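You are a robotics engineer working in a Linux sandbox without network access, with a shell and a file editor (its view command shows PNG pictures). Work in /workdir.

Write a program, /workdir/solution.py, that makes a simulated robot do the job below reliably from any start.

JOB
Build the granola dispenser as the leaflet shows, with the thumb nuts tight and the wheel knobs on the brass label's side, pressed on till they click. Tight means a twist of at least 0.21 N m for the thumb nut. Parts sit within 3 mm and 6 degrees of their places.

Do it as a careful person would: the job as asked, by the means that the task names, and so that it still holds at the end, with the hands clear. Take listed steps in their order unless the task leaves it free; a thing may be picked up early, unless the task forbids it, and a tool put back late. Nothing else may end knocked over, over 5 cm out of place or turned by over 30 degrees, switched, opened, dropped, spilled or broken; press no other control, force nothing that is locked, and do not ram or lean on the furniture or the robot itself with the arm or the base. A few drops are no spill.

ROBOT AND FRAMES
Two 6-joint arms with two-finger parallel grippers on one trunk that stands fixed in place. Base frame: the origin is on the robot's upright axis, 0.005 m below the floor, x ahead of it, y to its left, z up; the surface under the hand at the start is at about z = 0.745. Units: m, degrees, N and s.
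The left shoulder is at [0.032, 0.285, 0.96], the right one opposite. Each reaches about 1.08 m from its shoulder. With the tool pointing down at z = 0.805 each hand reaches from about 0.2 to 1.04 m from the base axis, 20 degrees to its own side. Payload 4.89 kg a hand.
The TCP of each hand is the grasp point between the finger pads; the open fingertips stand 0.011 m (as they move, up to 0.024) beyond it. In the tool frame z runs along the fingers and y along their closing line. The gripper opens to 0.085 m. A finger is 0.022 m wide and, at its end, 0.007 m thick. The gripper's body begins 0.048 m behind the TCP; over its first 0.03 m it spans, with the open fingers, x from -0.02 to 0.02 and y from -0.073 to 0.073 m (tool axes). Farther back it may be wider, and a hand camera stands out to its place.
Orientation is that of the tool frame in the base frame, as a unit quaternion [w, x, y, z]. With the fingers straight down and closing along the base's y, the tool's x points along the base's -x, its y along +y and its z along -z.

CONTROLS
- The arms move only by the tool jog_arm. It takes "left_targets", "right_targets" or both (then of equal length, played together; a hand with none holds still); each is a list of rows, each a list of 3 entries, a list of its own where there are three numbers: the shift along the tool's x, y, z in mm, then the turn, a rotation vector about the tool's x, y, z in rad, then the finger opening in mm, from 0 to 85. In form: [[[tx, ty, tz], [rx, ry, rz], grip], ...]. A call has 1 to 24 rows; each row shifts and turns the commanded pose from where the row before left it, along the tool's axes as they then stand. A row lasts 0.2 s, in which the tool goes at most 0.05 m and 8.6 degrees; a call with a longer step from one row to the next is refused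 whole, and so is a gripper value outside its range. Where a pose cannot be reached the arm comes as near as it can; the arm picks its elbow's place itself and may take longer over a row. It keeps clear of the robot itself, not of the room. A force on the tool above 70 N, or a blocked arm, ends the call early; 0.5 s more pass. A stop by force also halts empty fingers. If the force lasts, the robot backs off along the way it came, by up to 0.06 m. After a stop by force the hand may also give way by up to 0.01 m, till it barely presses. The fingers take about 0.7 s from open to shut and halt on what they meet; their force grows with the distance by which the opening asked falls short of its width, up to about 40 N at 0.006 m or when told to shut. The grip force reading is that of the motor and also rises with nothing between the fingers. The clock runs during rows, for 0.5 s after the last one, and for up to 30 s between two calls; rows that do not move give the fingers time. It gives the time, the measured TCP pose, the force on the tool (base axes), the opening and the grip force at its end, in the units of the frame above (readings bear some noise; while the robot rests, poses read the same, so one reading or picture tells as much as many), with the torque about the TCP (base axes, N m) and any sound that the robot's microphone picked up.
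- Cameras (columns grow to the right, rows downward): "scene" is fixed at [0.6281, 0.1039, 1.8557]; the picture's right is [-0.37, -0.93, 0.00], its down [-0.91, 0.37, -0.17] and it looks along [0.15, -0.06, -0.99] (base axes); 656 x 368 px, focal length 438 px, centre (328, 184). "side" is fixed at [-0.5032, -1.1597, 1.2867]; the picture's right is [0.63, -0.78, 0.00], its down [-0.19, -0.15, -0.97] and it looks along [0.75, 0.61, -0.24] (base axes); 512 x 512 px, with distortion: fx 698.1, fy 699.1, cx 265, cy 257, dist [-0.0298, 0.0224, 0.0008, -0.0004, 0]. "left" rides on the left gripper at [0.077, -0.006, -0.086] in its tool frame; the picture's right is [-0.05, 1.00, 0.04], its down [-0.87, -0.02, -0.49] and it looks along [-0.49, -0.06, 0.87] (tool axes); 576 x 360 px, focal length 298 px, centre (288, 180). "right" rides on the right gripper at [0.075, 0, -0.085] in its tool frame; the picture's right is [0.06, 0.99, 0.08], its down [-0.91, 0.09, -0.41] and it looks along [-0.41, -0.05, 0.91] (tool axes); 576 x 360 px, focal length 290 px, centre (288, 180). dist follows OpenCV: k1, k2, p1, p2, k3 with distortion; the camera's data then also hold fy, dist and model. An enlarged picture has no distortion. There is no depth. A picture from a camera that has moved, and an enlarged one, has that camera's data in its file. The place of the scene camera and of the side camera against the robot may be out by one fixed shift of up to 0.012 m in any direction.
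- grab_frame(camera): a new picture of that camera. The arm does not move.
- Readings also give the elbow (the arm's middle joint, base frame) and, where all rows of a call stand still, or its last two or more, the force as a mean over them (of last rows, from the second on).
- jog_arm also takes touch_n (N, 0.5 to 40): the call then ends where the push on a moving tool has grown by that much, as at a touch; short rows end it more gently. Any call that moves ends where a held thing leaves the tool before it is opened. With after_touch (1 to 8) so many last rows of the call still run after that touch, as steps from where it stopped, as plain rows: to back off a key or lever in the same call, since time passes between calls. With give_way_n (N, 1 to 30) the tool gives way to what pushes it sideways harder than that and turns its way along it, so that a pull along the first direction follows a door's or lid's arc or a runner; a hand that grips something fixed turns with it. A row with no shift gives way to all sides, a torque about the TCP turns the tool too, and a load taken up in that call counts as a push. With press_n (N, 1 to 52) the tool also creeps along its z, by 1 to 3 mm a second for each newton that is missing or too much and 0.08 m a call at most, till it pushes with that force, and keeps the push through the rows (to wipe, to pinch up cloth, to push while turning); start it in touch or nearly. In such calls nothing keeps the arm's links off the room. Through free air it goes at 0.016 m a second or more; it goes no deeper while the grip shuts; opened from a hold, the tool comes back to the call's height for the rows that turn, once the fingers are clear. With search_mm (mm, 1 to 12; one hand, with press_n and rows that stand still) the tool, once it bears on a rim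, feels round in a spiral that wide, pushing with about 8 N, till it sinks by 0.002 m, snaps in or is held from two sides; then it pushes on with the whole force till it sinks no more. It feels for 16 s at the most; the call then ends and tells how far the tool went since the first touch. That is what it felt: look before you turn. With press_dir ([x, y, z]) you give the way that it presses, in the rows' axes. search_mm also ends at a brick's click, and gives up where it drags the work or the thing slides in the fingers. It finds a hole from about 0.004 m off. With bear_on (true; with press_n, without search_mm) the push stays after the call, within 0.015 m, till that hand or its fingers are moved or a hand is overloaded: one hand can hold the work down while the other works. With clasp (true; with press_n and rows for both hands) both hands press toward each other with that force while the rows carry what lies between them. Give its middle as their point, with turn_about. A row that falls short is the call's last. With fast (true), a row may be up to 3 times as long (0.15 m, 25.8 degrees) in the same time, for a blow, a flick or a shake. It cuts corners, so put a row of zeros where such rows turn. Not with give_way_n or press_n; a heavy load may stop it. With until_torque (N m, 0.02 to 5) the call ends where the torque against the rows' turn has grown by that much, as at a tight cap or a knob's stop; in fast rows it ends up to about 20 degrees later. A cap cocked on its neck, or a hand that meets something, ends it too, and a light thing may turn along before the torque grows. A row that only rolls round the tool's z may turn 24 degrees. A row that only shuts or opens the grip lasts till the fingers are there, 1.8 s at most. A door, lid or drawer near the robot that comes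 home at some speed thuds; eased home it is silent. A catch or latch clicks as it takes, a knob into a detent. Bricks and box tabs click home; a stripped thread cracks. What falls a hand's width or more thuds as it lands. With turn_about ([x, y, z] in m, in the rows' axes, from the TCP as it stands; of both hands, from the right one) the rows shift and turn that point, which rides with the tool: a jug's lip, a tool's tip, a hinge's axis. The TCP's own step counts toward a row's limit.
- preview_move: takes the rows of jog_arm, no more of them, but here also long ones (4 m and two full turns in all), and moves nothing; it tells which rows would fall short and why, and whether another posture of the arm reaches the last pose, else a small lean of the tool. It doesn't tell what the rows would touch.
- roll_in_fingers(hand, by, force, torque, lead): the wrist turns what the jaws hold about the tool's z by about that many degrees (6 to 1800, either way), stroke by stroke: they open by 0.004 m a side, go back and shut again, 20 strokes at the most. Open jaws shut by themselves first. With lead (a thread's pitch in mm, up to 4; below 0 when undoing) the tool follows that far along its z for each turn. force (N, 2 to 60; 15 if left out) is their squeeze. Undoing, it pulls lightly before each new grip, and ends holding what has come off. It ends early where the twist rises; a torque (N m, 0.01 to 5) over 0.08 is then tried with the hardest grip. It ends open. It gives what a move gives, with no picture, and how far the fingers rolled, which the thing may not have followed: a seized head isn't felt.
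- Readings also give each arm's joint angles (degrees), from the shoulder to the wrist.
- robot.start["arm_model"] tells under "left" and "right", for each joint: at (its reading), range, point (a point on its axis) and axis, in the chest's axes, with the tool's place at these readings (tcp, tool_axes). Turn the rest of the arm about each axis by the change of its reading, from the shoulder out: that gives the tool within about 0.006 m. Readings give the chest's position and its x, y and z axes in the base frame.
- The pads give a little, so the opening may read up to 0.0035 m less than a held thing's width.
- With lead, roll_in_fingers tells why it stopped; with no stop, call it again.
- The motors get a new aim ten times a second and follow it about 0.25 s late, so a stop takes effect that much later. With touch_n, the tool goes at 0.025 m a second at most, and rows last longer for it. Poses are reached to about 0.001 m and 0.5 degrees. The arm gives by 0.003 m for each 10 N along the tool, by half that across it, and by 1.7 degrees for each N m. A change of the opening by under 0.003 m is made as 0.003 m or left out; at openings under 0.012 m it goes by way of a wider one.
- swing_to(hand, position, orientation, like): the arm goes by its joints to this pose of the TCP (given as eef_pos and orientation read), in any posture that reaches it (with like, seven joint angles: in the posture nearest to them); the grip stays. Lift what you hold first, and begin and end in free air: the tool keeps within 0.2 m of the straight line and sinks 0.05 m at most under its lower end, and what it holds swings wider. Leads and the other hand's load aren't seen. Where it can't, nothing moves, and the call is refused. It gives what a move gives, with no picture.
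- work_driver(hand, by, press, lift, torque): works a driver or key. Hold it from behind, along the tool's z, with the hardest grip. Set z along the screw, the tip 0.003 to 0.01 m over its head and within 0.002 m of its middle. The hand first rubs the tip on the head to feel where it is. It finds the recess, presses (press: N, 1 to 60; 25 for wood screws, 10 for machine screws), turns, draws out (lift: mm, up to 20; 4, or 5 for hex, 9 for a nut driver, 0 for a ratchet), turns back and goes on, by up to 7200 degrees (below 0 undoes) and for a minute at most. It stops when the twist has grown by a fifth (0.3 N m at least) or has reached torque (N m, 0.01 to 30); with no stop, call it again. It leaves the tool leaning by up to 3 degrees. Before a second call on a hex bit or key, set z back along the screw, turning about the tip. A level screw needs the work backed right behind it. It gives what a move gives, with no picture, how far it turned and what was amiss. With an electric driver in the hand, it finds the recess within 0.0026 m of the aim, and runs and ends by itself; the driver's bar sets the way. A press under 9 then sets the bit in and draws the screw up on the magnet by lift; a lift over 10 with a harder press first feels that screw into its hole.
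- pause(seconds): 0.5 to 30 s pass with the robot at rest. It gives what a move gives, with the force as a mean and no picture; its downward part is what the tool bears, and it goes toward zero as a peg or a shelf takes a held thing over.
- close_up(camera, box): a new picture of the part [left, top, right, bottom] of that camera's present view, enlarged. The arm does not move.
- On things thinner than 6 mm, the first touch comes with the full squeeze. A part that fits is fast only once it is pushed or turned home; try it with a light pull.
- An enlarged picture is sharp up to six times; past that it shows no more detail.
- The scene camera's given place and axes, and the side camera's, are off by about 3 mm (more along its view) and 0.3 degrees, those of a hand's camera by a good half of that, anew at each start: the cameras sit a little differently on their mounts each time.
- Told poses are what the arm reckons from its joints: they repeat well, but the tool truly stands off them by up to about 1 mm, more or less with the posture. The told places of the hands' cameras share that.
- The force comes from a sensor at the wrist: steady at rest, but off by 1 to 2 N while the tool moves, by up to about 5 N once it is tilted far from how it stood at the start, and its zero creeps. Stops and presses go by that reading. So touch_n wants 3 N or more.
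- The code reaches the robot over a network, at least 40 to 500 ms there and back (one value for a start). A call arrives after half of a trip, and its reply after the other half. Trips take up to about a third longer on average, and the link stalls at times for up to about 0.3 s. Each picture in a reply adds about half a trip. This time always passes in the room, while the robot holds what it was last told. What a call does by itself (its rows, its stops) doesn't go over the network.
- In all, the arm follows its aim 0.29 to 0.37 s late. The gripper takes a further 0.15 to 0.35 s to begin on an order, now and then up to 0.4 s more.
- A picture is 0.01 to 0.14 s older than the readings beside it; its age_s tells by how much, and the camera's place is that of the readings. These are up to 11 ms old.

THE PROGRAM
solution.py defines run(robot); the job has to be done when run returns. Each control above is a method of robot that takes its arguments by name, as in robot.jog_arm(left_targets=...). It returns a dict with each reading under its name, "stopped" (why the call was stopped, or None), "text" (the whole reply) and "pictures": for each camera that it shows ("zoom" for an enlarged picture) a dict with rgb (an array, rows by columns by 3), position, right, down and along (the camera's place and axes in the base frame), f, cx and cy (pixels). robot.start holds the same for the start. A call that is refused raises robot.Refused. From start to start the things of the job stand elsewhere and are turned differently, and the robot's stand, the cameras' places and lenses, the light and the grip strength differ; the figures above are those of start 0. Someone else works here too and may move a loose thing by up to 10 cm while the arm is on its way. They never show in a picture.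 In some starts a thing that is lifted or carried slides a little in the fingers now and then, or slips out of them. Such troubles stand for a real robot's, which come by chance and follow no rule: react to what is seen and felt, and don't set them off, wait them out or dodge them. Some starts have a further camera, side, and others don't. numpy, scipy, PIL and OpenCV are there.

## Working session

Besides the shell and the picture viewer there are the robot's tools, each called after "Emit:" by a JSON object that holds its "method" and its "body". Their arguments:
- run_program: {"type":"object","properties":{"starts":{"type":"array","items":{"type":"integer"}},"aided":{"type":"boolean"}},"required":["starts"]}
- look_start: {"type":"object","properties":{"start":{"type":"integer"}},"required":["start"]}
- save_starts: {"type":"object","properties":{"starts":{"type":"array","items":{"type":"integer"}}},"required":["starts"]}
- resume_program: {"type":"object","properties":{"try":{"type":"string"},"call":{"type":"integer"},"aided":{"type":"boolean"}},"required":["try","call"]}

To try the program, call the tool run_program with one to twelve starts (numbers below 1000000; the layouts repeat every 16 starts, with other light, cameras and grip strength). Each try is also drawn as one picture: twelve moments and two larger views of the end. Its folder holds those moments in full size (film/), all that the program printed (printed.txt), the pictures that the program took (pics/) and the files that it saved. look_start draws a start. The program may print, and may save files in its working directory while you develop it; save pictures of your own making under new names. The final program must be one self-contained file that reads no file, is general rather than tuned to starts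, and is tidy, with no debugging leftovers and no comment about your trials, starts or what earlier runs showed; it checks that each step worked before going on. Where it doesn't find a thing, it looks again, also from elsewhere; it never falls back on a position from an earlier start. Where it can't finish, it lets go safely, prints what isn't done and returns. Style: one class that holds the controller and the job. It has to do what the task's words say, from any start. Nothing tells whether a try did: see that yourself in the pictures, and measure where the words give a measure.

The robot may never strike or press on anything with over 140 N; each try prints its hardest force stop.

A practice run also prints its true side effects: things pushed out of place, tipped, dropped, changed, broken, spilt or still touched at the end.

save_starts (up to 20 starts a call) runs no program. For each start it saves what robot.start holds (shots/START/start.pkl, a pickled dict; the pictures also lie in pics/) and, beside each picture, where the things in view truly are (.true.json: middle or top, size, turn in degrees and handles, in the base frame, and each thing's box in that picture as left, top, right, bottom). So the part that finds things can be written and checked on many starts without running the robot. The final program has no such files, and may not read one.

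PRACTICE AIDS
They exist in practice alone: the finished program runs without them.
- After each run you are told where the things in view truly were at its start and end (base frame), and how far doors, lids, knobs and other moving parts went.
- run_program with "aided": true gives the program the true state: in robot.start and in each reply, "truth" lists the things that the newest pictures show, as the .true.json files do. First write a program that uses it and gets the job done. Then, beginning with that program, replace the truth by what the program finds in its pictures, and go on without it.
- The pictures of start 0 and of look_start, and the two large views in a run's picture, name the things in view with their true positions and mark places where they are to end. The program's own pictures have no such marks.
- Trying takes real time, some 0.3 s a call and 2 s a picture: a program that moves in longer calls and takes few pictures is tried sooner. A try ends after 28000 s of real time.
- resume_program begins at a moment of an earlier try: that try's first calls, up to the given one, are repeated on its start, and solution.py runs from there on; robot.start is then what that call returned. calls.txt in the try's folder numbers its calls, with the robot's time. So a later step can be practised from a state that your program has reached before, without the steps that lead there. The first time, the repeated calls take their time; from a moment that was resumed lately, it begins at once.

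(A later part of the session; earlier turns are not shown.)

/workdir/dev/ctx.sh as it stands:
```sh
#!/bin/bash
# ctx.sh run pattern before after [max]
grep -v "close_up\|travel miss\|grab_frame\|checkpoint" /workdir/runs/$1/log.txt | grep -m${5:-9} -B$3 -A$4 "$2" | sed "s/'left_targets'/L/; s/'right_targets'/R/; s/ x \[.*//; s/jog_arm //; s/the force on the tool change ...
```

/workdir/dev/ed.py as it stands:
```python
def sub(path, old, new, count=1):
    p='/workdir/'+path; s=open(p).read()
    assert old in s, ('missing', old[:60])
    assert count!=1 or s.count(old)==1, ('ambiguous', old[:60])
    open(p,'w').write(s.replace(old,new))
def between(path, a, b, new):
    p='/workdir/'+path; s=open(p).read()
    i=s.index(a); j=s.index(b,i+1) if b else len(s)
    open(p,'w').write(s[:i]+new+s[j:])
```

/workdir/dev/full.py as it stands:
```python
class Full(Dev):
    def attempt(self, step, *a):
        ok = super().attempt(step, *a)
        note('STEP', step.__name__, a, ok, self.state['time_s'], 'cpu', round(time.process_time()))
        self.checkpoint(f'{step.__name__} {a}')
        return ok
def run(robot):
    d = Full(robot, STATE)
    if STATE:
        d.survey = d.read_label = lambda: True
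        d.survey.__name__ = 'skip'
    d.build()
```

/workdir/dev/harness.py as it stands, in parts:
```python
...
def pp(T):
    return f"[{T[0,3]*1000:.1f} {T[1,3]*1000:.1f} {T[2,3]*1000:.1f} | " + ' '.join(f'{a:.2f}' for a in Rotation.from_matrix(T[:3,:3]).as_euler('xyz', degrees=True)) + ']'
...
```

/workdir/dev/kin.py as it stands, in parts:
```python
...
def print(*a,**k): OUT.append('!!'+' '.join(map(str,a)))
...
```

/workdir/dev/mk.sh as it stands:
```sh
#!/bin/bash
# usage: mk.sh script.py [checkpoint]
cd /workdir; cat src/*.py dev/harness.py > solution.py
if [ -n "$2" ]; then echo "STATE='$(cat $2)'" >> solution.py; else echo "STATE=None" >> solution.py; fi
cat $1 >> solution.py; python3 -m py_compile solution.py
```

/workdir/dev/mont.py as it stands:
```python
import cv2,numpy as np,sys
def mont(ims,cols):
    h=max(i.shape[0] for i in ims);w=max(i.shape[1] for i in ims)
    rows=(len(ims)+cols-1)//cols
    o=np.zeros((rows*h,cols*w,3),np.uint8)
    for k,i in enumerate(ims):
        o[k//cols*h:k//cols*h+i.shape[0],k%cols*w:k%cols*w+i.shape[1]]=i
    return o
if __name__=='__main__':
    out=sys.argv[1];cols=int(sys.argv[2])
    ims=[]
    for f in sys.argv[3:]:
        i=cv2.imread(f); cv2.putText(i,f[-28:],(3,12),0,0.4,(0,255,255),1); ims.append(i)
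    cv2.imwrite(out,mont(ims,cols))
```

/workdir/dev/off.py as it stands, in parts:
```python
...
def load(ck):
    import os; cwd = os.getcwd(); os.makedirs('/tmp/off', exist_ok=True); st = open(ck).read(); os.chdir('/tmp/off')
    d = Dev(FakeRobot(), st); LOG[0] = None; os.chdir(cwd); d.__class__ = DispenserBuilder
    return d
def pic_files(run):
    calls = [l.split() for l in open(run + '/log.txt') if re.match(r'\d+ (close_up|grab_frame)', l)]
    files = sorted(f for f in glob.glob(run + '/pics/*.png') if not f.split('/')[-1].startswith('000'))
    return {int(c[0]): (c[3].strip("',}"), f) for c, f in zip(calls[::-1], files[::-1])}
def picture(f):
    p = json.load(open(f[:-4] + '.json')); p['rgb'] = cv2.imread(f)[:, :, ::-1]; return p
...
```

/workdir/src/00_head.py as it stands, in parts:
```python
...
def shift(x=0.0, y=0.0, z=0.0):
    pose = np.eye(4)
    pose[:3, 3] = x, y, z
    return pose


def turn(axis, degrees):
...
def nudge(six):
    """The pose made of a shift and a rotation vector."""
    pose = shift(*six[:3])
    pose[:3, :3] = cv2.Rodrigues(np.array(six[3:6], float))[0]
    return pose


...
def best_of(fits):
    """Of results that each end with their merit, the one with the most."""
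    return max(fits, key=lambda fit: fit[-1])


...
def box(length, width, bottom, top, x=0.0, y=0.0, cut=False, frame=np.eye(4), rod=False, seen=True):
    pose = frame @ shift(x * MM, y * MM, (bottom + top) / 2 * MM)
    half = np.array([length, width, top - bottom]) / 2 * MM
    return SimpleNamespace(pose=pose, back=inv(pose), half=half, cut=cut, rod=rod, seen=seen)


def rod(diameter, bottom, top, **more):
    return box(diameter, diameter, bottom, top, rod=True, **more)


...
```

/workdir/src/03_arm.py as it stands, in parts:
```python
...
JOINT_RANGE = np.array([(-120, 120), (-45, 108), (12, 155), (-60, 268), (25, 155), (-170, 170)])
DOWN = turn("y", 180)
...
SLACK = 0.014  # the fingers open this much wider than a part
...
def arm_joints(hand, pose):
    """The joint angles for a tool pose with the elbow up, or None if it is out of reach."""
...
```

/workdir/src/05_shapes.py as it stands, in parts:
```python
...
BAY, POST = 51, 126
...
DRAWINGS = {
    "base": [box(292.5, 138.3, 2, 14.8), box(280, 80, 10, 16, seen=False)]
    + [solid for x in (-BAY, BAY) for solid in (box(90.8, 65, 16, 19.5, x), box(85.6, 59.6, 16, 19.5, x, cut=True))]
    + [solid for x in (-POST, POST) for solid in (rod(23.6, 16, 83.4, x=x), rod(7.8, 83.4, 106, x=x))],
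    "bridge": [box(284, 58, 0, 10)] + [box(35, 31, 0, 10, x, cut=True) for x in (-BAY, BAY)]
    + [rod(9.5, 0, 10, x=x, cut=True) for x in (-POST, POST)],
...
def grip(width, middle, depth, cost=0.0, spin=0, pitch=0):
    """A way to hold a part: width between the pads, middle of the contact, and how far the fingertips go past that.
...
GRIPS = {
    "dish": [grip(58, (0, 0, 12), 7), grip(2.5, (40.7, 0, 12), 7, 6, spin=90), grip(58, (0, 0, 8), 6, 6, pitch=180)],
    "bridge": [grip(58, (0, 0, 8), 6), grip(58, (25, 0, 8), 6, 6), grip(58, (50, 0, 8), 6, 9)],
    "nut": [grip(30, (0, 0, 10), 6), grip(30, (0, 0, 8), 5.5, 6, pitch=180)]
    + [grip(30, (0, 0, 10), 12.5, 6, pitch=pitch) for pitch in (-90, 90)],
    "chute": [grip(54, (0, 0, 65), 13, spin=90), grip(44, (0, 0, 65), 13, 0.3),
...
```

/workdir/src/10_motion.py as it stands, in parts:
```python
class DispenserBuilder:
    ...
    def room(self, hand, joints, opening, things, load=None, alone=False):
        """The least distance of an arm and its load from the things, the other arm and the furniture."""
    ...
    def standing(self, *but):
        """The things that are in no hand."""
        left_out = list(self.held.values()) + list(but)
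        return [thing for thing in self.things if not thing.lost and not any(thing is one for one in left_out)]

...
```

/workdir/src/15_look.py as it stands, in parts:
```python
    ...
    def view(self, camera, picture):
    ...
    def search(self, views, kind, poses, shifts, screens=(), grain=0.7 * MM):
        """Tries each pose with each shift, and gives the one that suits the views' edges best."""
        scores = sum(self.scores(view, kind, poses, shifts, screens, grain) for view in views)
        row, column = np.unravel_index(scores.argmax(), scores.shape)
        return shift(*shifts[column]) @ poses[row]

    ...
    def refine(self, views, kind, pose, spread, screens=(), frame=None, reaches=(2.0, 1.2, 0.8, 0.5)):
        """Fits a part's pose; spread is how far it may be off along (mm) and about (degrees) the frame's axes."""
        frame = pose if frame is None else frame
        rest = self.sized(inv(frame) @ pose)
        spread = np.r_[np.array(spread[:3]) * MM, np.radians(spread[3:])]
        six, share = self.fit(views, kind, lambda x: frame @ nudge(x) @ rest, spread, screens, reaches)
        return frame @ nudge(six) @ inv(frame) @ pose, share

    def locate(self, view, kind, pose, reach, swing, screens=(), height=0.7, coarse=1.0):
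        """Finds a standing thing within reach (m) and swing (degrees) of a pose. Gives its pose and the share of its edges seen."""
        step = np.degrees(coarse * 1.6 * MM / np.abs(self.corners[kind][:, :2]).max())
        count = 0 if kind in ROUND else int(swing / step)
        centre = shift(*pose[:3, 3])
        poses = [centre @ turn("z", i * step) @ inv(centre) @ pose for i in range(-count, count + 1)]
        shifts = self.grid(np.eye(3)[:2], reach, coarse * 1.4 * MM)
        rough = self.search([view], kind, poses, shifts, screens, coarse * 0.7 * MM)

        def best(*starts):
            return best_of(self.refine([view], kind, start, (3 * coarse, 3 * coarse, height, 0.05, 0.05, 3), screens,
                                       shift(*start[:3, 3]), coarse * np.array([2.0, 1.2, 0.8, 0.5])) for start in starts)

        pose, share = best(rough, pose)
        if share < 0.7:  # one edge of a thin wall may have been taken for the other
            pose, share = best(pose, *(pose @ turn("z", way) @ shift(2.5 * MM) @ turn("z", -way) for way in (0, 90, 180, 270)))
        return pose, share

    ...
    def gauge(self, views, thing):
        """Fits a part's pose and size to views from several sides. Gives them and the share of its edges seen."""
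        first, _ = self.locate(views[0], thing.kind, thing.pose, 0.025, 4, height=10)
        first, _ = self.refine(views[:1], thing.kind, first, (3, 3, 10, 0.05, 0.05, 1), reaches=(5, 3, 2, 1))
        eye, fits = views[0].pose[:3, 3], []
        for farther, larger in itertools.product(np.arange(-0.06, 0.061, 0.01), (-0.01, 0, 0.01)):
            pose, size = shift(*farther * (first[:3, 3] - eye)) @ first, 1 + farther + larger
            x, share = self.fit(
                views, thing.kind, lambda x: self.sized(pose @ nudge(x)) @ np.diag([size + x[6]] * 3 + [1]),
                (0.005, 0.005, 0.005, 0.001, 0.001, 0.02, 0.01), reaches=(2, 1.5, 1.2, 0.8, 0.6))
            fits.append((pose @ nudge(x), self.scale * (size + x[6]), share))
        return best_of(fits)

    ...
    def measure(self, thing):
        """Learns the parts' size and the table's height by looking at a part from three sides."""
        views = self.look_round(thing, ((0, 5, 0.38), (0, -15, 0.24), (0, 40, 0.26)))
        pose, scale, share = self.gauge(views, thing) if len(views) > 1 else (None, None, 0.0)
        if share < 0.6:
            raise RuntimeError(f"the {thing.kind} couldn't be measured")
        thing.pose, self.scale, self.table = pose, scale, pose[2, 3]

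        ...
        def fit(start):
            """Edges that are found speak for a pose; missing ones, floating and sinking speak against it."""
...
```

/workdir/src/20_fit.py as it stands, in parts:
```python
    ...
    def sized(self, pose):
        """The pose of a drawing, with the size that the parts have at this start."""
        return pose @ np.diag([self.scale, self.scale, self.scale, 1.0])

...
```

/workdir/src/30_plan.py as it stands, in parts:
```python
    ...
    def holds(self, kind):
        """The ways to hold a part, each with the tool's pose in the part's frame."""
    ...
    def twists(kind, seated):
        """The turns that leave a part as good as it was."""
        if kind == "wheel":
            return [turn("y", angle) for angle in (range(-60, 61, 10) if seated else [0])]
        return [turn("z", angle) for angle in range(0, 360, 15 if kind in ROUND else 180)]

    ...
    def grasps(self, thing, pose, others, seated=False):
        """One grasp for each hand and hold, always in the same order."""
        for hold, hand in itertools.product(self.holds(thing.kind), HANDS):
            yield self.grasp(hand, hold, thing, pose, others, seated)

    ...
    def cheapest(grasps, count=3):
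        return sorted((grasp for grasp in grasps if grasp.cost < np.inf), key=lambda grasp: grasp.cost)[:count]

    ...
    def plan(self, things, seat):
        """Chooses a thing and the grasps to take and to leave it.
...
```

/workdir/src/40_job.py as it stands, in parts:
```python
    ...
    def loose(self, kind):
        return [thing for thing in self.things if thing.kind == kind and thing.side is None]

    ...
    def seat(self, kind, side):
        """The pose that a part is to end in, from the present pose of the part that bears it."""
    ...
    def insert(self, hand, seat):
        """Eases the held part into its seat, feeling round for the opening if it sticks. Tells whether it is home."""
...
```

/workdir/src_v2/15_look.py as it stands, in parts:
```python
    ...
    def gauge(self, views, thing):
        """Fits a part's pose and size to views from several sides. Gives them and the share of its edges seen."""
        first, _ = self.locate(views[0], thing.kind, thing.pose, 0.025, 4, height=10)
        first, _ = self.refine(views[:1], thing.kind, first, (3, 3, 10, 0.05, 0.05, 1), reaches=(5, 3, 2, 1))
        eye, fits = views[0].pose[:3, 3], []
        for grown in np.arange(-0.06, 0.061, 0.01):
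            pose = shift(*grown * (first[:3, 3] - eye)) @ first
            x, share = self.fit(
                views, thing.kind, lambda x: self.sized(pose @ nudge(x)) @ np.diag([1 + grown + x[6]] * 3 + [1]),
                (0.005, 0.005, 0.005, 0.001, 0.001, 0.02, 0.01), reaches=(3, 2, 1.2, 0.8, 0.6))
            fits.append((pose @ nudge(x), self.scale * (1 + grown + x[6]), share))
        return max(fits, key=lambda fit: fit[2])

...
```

View /tmp/m.jpg

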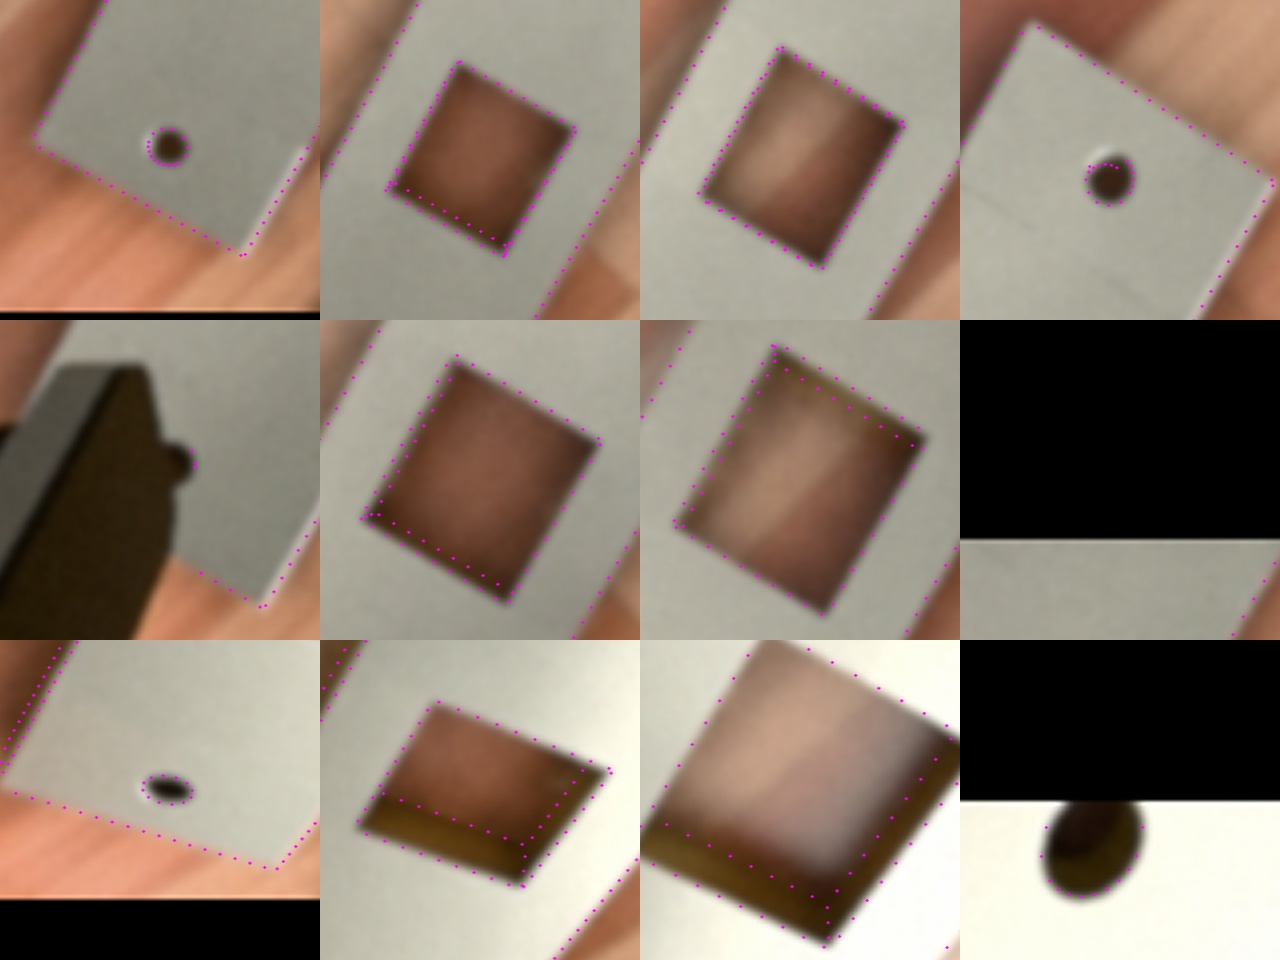

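```bash
cd /workdir && cat > /tmp/t.py <<'E'
exec(open('/workdir/dev/off.py').read())
cv2.setNumThreads(1)
def face(grow,top): return [box(284+grow,58+grow,top-0.3,top)]+[box(35,31,0,11,x,cut=True) for x in (-BAY,BAY)][:0]+[box(35,31,top-0.3,top,x,cut=True) for x in (-BAY,BAY)]+[rod(9.5,top-0.3,top,x=x,cut=True) for x in (-POST,POST)]
DRAWINGS['face']=face(0,9.8)
def gauge(self,views,thing,kind,reaches):
    first,_=self.locate(views[0],'bridge',thing.pose,0.025,4,height=10)
    first,_=self.refine(views[:1],kind,first,(3,3,10,.05,.05,1),reaches=(5,3,2,1))
    eye,fits=views[0].pose[:3,3],[]
    for g in np.arange(-0.06,0.061,0.01):
        pose=shift(*g*(first[:3,3]-eye))@first
        x,share=self.fit(views,kind,lambda x:self.sized(pose@nudge(x))@np.diag([1+g+x[6]]*3+[1]),(0.005,0.005,0.005,0.001,0.001,0.02,0.01),reaches=reaches)
        fits.append((pose@nudge(x),self.scale*(1+g+x[6]),share))
    return best_of(fits)
R=[]
for run in sorted(glob.glob('runs/02[89]*'))[int(sys.argv[1])::2]:
    s=int(run.split('start')[1])
    if s>89 or not glob.glob(run+'/ck*'): continue
    T=json.load(open(f'shots/{s}/pics/000_scene.true.json'))['things']
    ts=(T[0]['size'][0]+T[1]['size'][0])/(0.294+0.284); tz=np.mean([t['centre'][2]-t['size'][2]/2 for t in T])
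    L=open(run+'/log.txt').read(); d=load(sorted(glob.glob(run+'/ck*'))[0]); P=pic_files(run)
    m=re.search(r'fit bridge \[(\d+)\]',L); ns=[n for n in sorted(P) if n>=int(m[1])][:3]; cam=P[ns[0]][0]
    views=[d.view(cam,picture(P[n][1])) for n in ns]; b=d.loose('bridge')[0]; row=[]
    for kind,re_ in (('bridge',(3,2,1.2,.8,.6)),('face',(3,2,1.2,.8,.6)),('face',(5,3,2,1.5))):
        for sc in (0.957,0.98):
            d.scale=sc; pose,scale,share=gauge(d,views,b,kind,re_); row+=[(scale/ts-1)*100,(pose[2,3]-tz)*1000,share]
    print(s,' | '.join('%+.2f %+.1f %.2f'%tuple(row[i:i+3]) for i in range(0,len(row),3)),flush=True)
E
export OMP_NUM_THREADS=1; (python3 /tmp/t.py 0 > /tmp/a0 & python3 /tmp/t.py 1 > /tmp/a1; wait); cat /tmp/a0 /tmp/a1 | sort
```

```text
70 -0.02 +1.8 0.87 | -0.01 +1.8 0.87 | -0.31 +2.7 0.97 | -0.35 +2.7 0.98 | -0.31 +2.6 1.00 | -0.31 +2.6 1.00
71 +0.08 +2.0 0.86 | -0.09 +2.0 0.86 | +0.18 +2.1 0.91 | +0.20 +2.1 0.91 | +0.19 +2.0 1.00 | +0.19 +2.0 1.00
71 -0.01 +2.0 0.85 | -0.04 +2.0 0.85 | +0.09 +2.0 0.87 | +0.09 +2.0 0.87 | +0.07 +2.0 1.00 | +0.06 +2.0 1.00
72 +0.04 +1.3 0.93 | +0.04 +1.3 0.93 | +0.07 +1.4 1.00 | +0.08 +1.4 1.00 | +0.04 +1.4 1.00 | +0.05 +1.4 1.00
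73 -0.37 +2.8 0.77 | -0.40 +2.9 0.77 | -0.03 +3.0 0.81 | -0.02 +3.0 0.81 | -0.03 +2.9 1.00 | -0.03 +2.9 1.00
73 -0.38 +2.9 0.71 | -0.37 +2.9 0.71 | -0.01 +3.1 0.75 | -0.29 +3.1 0.79 | -0.01 +3.0 1.00 | -0.01 +3.0 1.00
74 -0.05 +1.2 0.89 | +0.02 +1.1 0.89 | +0.14 +1.1 0.99 | +0.15 +1.1 0.99 | +0.05 +1.3 1.00 | +0.06 +1.3 1.00
75 -0.30 +2.3 0.81 | -0.28 +2.3 0.81 | -0.48 +2.8 0.86 | -0.29 +2.7 0.86 | -0.40 +2.7 0.98 | -0.44 +2.7 0.99
76 +0.13 +1.5 0.81 | +0.15 +1.4 0.81 | +0.37 +1.0 0.85 | +0.37 +1.0 0.86 | +0.33 +1.1 1.00 | +0.34 +1.1 1.00
77 +0.06 +1.3 0.70 | +0.07 +1.3 0.70 | -0.66 +2.1 0.83 | -0.65 +2.1 0.81 | -0.57 +1.9 0.88 | -0.09 +1.8 0.88
78 +0.01 +2.1 0.86 | -0.00 +2.1 0.86 | -0.09 +2.4 0.99 | -0.08 +2.4 0.99 | -0.09 +2.4 1.00 | -0.08 +2.4 1.00
79 -0.08 +1.3 0.89 | -0.07 +1.3 0.89 | -0.10 +1.7 0.98 | -0.12 +1.8 0.99 | -0.12 +1.8 1.00 | -0.11 +1.8 1.00
80 -0.05 +2.8 0.86 | -0.06 +2.8 0.86 | -0.04 +3.0 0.95 | -0.04 +3.0 0.95 | -0.05 +3.0 0.99 | -0.05 +3.0 0.99
81 -0.21 +2.1 0.93 | -0.17 +2.1 0.94 | -0.26 +2.5 1.00 | -0.25 +2.5 1.00 | -0.17 +2.4 1.00 | -0.16 +2.3 1.00
82 +4.04 -14.5 0.51 | +2.05 -4.2 0.57 | +1.93 -3.7 0.60 | +2.56 -8.1 0.55 | +0.40 +2.0 0.89 | +0.28 +2.0 0.94
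83 +0.13 +1.6 0.77 | +0.08 +1.7 0.77 | +0.15 +2.0 0.82 | +0.07 +2.0 0.81 | +0.02 +2.1 0.98 | +0.02 +2.1 0.98
84 -0.27 +2.3 0.94 | -0.30 +2.3 0.94 | -0.31 +2.7 1.00 | -0.31 +2.7 1.00 | -0.33 +2.7 1.00 | -0.33 +2.7 1.00
85 +0.11 +2.5 0.91 | +0.09 +2.5 0.91 | -0.01 +2.8 0.99 | -0.00 +2.8 0.99 | -0.02 +2.8 1.00 | -0.02 +2.8 1.00
86 +0.01 +2.1 0.77 | +0.05 +2.1 0.76 | -0.03 +2.6 0.91 | -0.00 +2.6 0.91 | -0.04 +2.7 1.00 | -0.14 +2.9 1.00
87 +0.00 +1.4 0.88 | +0.02 +1.4 0.88 | +0.01 +1.7 0.99 | +0.02 +1.7 0.99 | -0.04 +1.8 1.00 | -0.03 +1.8 1.00
88 -0.00 +1.8 0.89 | +0.03 +1.8 0.88 | +0.00 +2.1 0.98 | +0.00 +2.1 0.98 | -0.03 +2.1 1.00 | -0.03 +2.1 1.00
89 -0.20 +2.4 0.88 | -0.26 +2.5 0.88 | -0.22 +2.7 0.99 | -0.21 +2.7 0.99 | -0.22 +2.7 1.00 | -0.21 +2.7 1.00
```

```bash
cd /workdir && sed -i "s/(('bridge',(3,2,1.2,.8,.6)),('face',(3,2,1.2,.8,.6)),('face',(5,3,2,1.5)))/(('bridge',(5,3,2,1.5)),('bridge',(8,5,3,2,1.2)),('face',(8,5,3,2,1.2)))/" /tmp/t.py; export OMP_NUM_THREADS=1; (python3 /tmp/t.py 0 > /tmp/a0 & python3 /tmp/t.py 1 > /tmp/a1; wait); cat /tmp/a0 /tmp/a1 | sort
```

```text
70 -0.22 +2.1 0.96 | -0.25 +2.1 0.96 | -0.31 +2.2 0.96 | -0.04 +1.8 0.96 | -0.36 +2.6 1.00 | -0.34 +2.6 1.00
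71 +0.03 +2.0 0.93 | -0.01 +2.0 0.92 | -0.03 +2.0 0.91 | -0.00 +2.0 0.91 | +0.08 +2.1 0.99 | +0.09 +2.1 0.99
71 -0.03 +2.0 0.93 | -0.00 +1.9 0.93 | +0.08 +1.9 0.91 | +0.09 +1.9 0.91 | +0.10 +2.0 0.98 | +0.09 +2.0 0.98
72 +0.07 +1.2 0.92 | +0.04 +1.2 0.92 | +0.19 +1.2 0.94 | +0.16 +1.2 0.94 | +0.01 +1.4 1.00 | +0.05 +1.4 1.00
73 -0.22 +2.8 0.92 | -0.16 +2.7 0.92 | -0.11 +2.7 0.91 | -0.14 +2.8 0.91 | -0.06 +3.0 0.95 | -0.05 +3.0 0.95
73 -0.23 +2.8 0.92 | -0.18 +2.8 0.93 | -0.07 +2.8 0.85 | -0.05 +2.7 0.84 | -0.03 +3.0 0.92 | -0.03 +3.0 0.92
74 +0.05 +1.0 0.94 | +0.02 +1.1 0.94 | +0.07 +1.0 0.92 | +0.03 +1.1 0.92 | +0.12 +1.2 0.99 | +0.13 +1.2 0.99
75 -0.40 +2.3 0.93 | -0.39 +2.3 0.93 | -0.33 +2.3 0.86 | -0.38 +2.3 0.86 | -0.33 +2.6 0.91 | -0.33 +2.6 0.91
76 +0.29 +1.1 0.89 | +0.16 +1.5 0.89 | +0.15 +1.5 0.86 | +0.17 +1.4 0.87 | +0.33 +1.1 1.00 | +0.34 +1.1 1.00
77 +0.05 +1.5 0.81 | +0.06 +1.5 0.81 | -0.38 +1.8 0.79 | +0.07 +1.5 0.75 | -0.09 +1.8 0.84 | -0.00 +1.7 0.84
78 -0.06 +2.1 0.94 | -0.06 +2.1 0.93 | -0.06 +2.1 0.90 | -0.06 +2.1 0.90 | -0.10 +2.4 1.00 | -0.10 +2.4 1.00
79 -0.12 +1.5 0.96 | -0.12 +1.5 0.96 | -0.14 +1.5 0.96 | -0.13 +1.5 0.96 | -0.13 +1.8 1.00 | -0.12 +1.8 1.00
80 -0.03 +2.7 0.98 | -0.04 +2.7 0.98 | -0.04 +2.7 0.94 | -0.03 +2.7 0.94 | -0.06 +3.0 0.98 | -0.01 +3.0 0.98
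81 -0.01 +1.9 0.94 | -0.05 +1.9 0.93 | -0.04 +1.9 0.94 | -0.17 +2.0 0.94 | -0.21 +2.4 1.00 | -0.20 +2.4 1.00
82 +0.41 +1.8 0.81 | +0.46 +1.8 0.76 | -0.33 +2.6 0.84 | -0.16 +2.4 0.84 | +0.39 +2.0 0.79 | +0.41 +2.0 0.78
83 +0.08 +1.7 0.89 | +0.09 +1.7 0.89 | +0.06 +1.7 0.85 | +0.12 +1.7 0.84 | -0.03 +2.1 0.91 | -0.01 +2.1 0.91
84 -0.33 +2.4 0.94 | -0.33 +2.4 0.93 | -0.29 +2.3 0.94 | -0.30 +2.3 0.94 | -0.35 +2.7 1.00 | -0.33 +2.7 1.00
85 +0.01 +2.5 0.96 | +0.03 +2.5 0.96 | +0.09 +2.5 0.93 | +0.08 +2.5 0.93 | -0.02 +2.8 1.00 | -0.02 +2.9 1.00
86 +0.03 +2.3 0.91 | +0.04 +2.3 0.91 | +0.15 +2.1 0.86 | +0.12 +2.1 0.85 | +0.01 +2.6 0.98 | +0.01 +2.6 0.99
87 -0.04 +1.5 0.93 | -0.08 +1.5 0.93 | -0.16 +1.6 0.93 | -0.15 +1.6 0.93 | -0.04 +1.7 1.00 | -0.03 +1.7 1.00
88 -0.05 +1.9 0.97 | -0.03 +1.8 0.97 | +0.04 +1.8 0.89 | -0.05 +1.9 0.89 | -0.02 +2.1 1.00 | -0.01 +2.1 1.00
89 -0.22 +2.4 0.90 | -0.18 +2.4 0.90 | -0.24 +2.5 0.89 | -0.23 +2.4 0.89 | -0.14 +2.5 1.00 | -0.16 +2.6 1.00
```

```bash
cd /workdir && python3 - <<'E'
import sys; sys.path.insert(0,'dev')
from ed import sub, between
between('src/15_look.py','        for farther, larger in','        return best_of(fits)','''        for grown in np.arange(-0.06, 0.061, 0.01):
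            pose = shift(*grown * (first[:3, 3] - eye)) @ first
            x, share = self.fit(
                views, thing.kind, lambda x: self.sized(pose @ nudge(x)) @ np.diag([1 + grown + x[6]] * 3 + [1]),
                (0.005, 0.005, 0.005, 0.001, 0.001, 0.02, 0.01), reaches=(8, 5, 3, 2, 1.2))
            fits.append((pose @ nudge(x), self.scale * (1 + grown + x[6]), share))
''')
sub('src/15_look.py','''        if share < 0.6:
            raise RuntimeError(f"the {thing.kind} couldn't be measured")''','''        if share < 0.7:
            raise RuntimeError(f"the {thing.kind} couldn't be measured")''')
E
cat runs/029_start90/printed.txt; bash dev/ctx.sh 029_start90 "slipped" 12 2 1; grep "examined\|suspect\|rests" runs/029_start90/log.txt; ls runs/029_start90/ck*; ls runs/029_start90/film
```

```text
Trying again: the chute slipped out of the fingers.
Trying again: no arm can bring a chute to its place.
Trying again: no arm can bring a chute to its place.
Trying again: no arm can bring a chute to its place.
Not done: second chute, first wheel, second wheel, first knob, second knob, making ready for the hoppers, first hopper, second hopper, first lid, second lid.
193 {R: 24} 693.6 r [0.8823, -0.6344, 1.02] F[-1.0, -1.3, 0.3] w0.0657 g0.0 
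194 {R: 10} 696.6 r [1.0247, -0.2767, 0.8995] F[-1.1, -1.3, 0.8] w0.0657 g0.1 
195 {R: 4, touch_n: 12} 700.2 r [1.0258, -0.2774, 0.8624] F[-1.3, -1.5, 0.7] w0.0657 g0.1 
   # fit chute [196] share 0.91 [1083.1 -308.9 734.4 | 0.01 0.00 -116.87]
   # look chute moved [2.4 1.5 0.6 | 0.01 0.00 -0.46]
197 {R: 3} 702.4 r [1.0487, -0.2916, 0.8381] F[-1.6, -1.3, 0.9] w0.0657 g0.1 
198 {R: 11, touch_n: 5} 705.5 r [1.077, -0.3052, 0.8062] F[-1.4, -1.1, 0.3] w0.0657 g0.1 
   # fit chute [199] share 0.93 [1082.8 -308.5 734.4 | 0.01 0.00 -116.84]
   # look chute moved [-0.2 -0.5 -0.0 | 0.00 0.00 0.02]
200 {R: 2} 708.3 r [1.0772, -0.3049, 0.8065] F[-1.4, -1.1, 0.9] w0.0512 g38.3 
   # width 0.0512 0.05104566598191585
201 {R: 16} 711.3 r [1.0434, -0.2514, 0.9545] F[-1.2, -1.3, 0.5] w0.04 g0.1 heard: thud | stopped in row 8: the held thing left the tool
   # Trying again: the chute slipped out of the fingers.
202 {R: 24} 717.0 r [0.5309, -0.8179, 1.1172] F[-0.3, -0.4, 0.8] w0.0 g31.5 
203 {R: 11} 720.1 r [0.2695, -0.7389, 1.0803] F[-0.1, -0.4, 1.4] w0.0 g31.5 
   # suspect 0.67 [ 1.16 -0.32  0.75]
   # suspect 0.24 [ 1.19 -0.34  0.75]
   # suspect 0.22 [ 1.16 -0.29  0.75]
   # rests [0, 610, 110]
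   # examined chute 656 3 [1122.7 -342.4 754.6 | 89.17 0.08 115.43]
   # suspect 0.67 [ 1.16 -0.32  0.75]
   # suspect 0.23 [ 1.19 -0.34  0.75]
   # suspect 0.22 [ 1.16 -0.29  0.75]
   # suspect 0.16 [ 1.12 -0.31  0.75]
   # rests [0, 612, 115]
   # examined chute 663 3 [1122.2 -342.4 754.9 | 89.22 0.11 115.44]
   # suspect 0.67 [ 1.16 -0.32  0.75]
   # suspect 0.24 [ 1.19 -0.34  0.75]
   # suspect 0.22 [ 1.16 -0.29  0.75]
   # rests [0, 637, 114]
   # examined chute 639 3 [1122.8 -342.2 754.9 | 89.76 0.38 115.10]
   # suspect 0.67 [ 1.16 -0.32  0.75]
   # suspect 0.24 [ 1.19 -0.34  0.75]
   # suspect 0.23 [ 1.16 -0.29  0.75]
   # rests [0, 583, 106]
   # examined chute 623 3 [1122.2 -342.6 755.3 | 89.79 0.28 115.34]
runs/029_start90/ck_0047.txt
runs/029_start90/ck_0052.txt
runs/029_start90/ck_0072.txt
runs/029_start90/ck_0089.txt
runs/029_start90/ck_0109.txt
runs/029_start90/ck_0129.txt
runs/029_start90/ck_0163.txt
runs/029_start90/ck_0189.txt
runs/029_start90/ck_0305.txt
00_0s.png
01_19s.png
02_67s.png
03_99s.png
04_134s.png
05_168s.png
06_226s.png
07_399s.png
08_587s.png
09_722s.png
10_829s.png
11_940s.png
```

View /workdir/runs/029_start90/film.png

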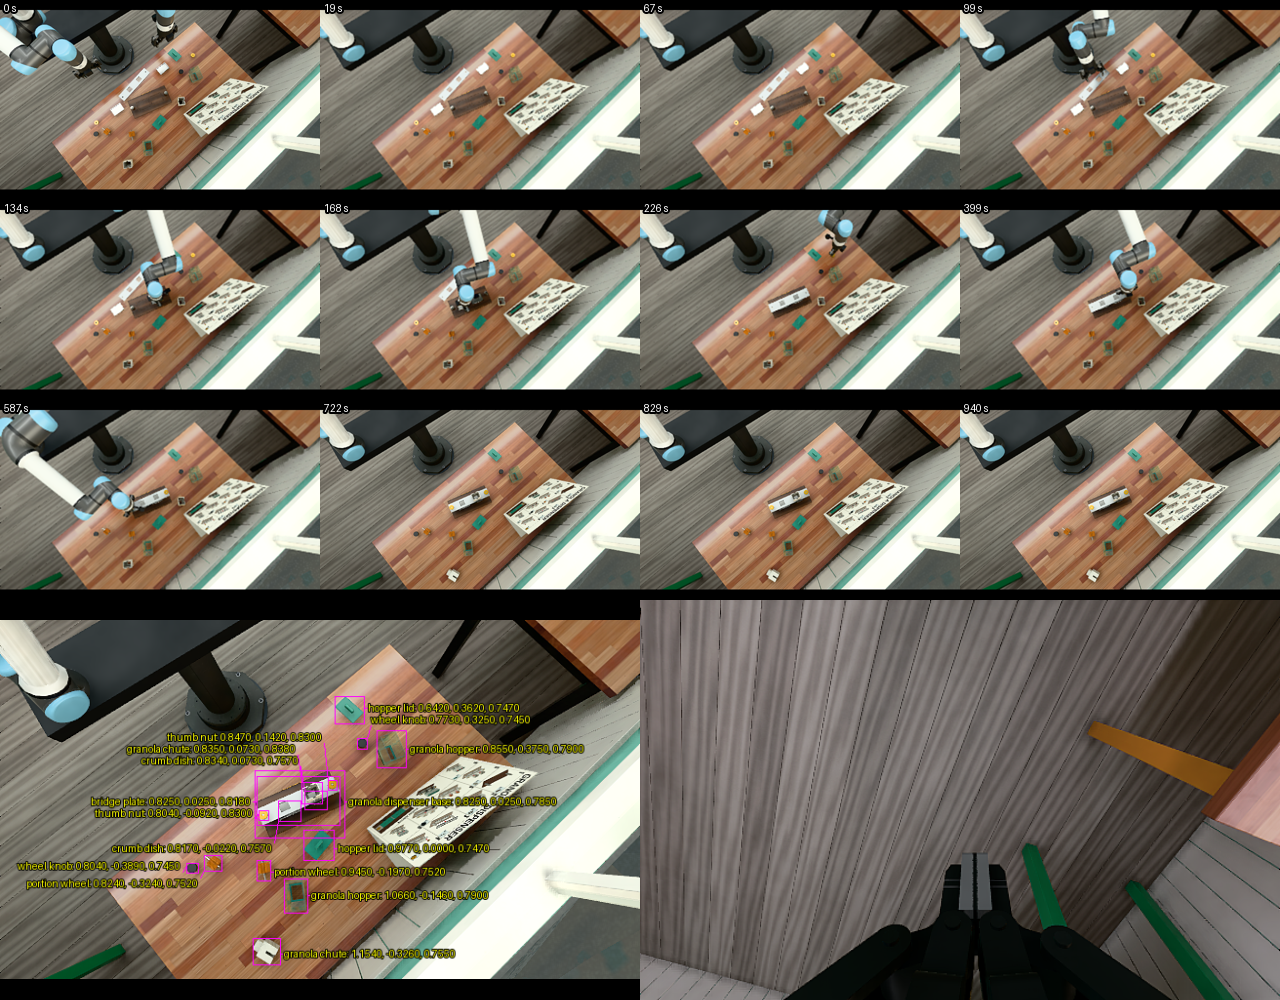

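```bash
cd /workdir && cat > /tmp/t.py <<'E'
exec(open('/workdir/dev/off.py').read())
d=load('runs/029_start90/ck_0305.txt')
c=d.loose('chute')[0]; c.lost=False; print(pp(c.pose))
def show():
    for g in d.cheapest(d.grasps(c,c.pose,d.standing(c)),5): print(g.hand,g.hold.tilt,round(g.hold.width,3),round(g.cost,2))
show()
GRIPS['chute']+= [grip(34,(0,0,11),8,6,spin=90,pitch=90),grip(30,(0,0,11),8,6,pitch=90)]
print('spout'); show()
for h in d.holds('chute'):
    for tw in d.twists('chute',False):
        P=c.pose@tw@h.pose; j=arm_joints('right',P)
        if j is not None and h.cost>=6: print(round(h.width,3),h.tilt,j, 1000*d.room('right',j,h.width+SLACK,d.standing(),alone=True))
t=time.time(); p=d.plan([c],d.seat('chute',-1)); print(p.cost,pp(p.leave.pose),time.time()-t)
E
python3 /tmp/t.py
```

```text
[1122.2 -342.6 755.3 | 89.79 0.28 115.34]
spoutTraceback (most recent call last):
  File "/tmp/t.py", line 13, in <module>
    t=time.time(); p=d.plan([c],d.seat('chute',-1)); print(p.cost,pp(p.leave.pose),time.time()-t)
                     ~~~~~~^^^^^^^^^^^^^^^^^^^^^^^^
  File "prog", line 1281, in plan
RuntimeError: no arm can bring a chute to its place
```

```bash
cd /workdir && cat > /tmp/t.py <<'E'
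exec(open('/workdir/dev/off.py').read())
for lim in (12,3):
  JOINT_RANGE[2,0]=lim
  for z in (0.755,0.775,0.806):
    out=[]
    for tilt in (30,45,52,60,70,78):
        r=max([x for x in np.arange(0.9,1.4,0.002) if arm_joints('right',shift(x,-0.33,z)@turn('z',25)@turn('y',-tilt)@DOWN) is not None])
        r0=max([x for x in np.arange(0.9,1.4,0.002) if arm_joints('right',shift(x,-0.33,z)@turn('z',0)@turn('y',-tilt)@DOWN) is not None])
        out.append('%d:%.3f/%.3f'%(tilt,r,r0))
    print(lim,z,*out)
S=pickle.load(open('shots/83/start.pkl','rb'))
print([j['range'] for j in S['arm_model']['right']['joints']] if 'joints' in S['arm_model']['right'] else S['arm_model']['right'])
E
python3 /tmp/t.py
```

```text
12 0.755 30:1.078/1.084 45:1.108/1.112 52:1.112/1.118 60:1.112/1.118 70:1.100/1.110 78:1.082/1.096
12 0.775 30:1.080/1.084 45:1.110/1.114 52:1.116/1.122 60:1.116/1.122 70:1.106/1.116 78:1.088/1.102
12 0.806 30:1.080/1.084 45:1.112/1.118 52:1.118/1.126 60:1.120/1.128 70:1.112/1.122 78:1.096/1.110
3 0.755 30:1.084/1.088 45:1.112/1.116 52:1.116/1.122 60:1.116/1.124 70:1.104/1.114 78:1.086/1.100
3 0.775 30:1.084/1.088 45:1.114/1.118 52:1.120/1.126 60:1.120/1.128 70:1.110/1.120 78:1.092/1.106
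3 0.806 30:1.084/1.088 45:1.116/1.122 52:1.124/1.130 60:1.124/1.132 70:1.116/1.126 78:1.102/1.114
{'at': [-12.75, -0.35, 0.0, 103.11, 102.79, 89.88, -12.72], 'range': [[-170.0, 170.0], [-95.0, 112.0], [0.0, 0.0], [2.0, 164.0], [-66.0, 273.0], [-170.0, 170.0], [-175.0, 175.0]], 'point': [[0.06, -0.42, 0.0], [0.0905, -0.2854, 0.0], [0.0905, -0.2854, 0.0], [0.059, -0.4126, 0.425], [0.4319, -0.497, 0.3385], [0.4599, -0.3731, 0.3385], [0.5576, -0.395, 0.2385]], 'axis': [[0.0, 0.0, 1.0], [0.2207, 0.9753, 0.0], [0.0, 0.0, 0.0], [0.2207, 0.9753, 0.0], [-0.2207, -0.9753, 0.0], [-0.9753, 0.2207, -0.0006], [0.001, 0.0018, -1.0]], 'slides': [False, False, False, False, False, False, False], 'tcp': [0.5577, -0.3948, 0.0965], 'tool_axes': [[-1.0, 0.0005, -0.001], [0.0005, 1.0, 0.0018], [0.001, 0.0018, -1.0]]}
```

```bash
cd /workdir && bash dev/mk.sh dev/full.py && df -h /workdir | tail -1 && du -sh runs
```

```text
/dev/vda        252G  6.4G   75G   8% /
4.6G	runs
```

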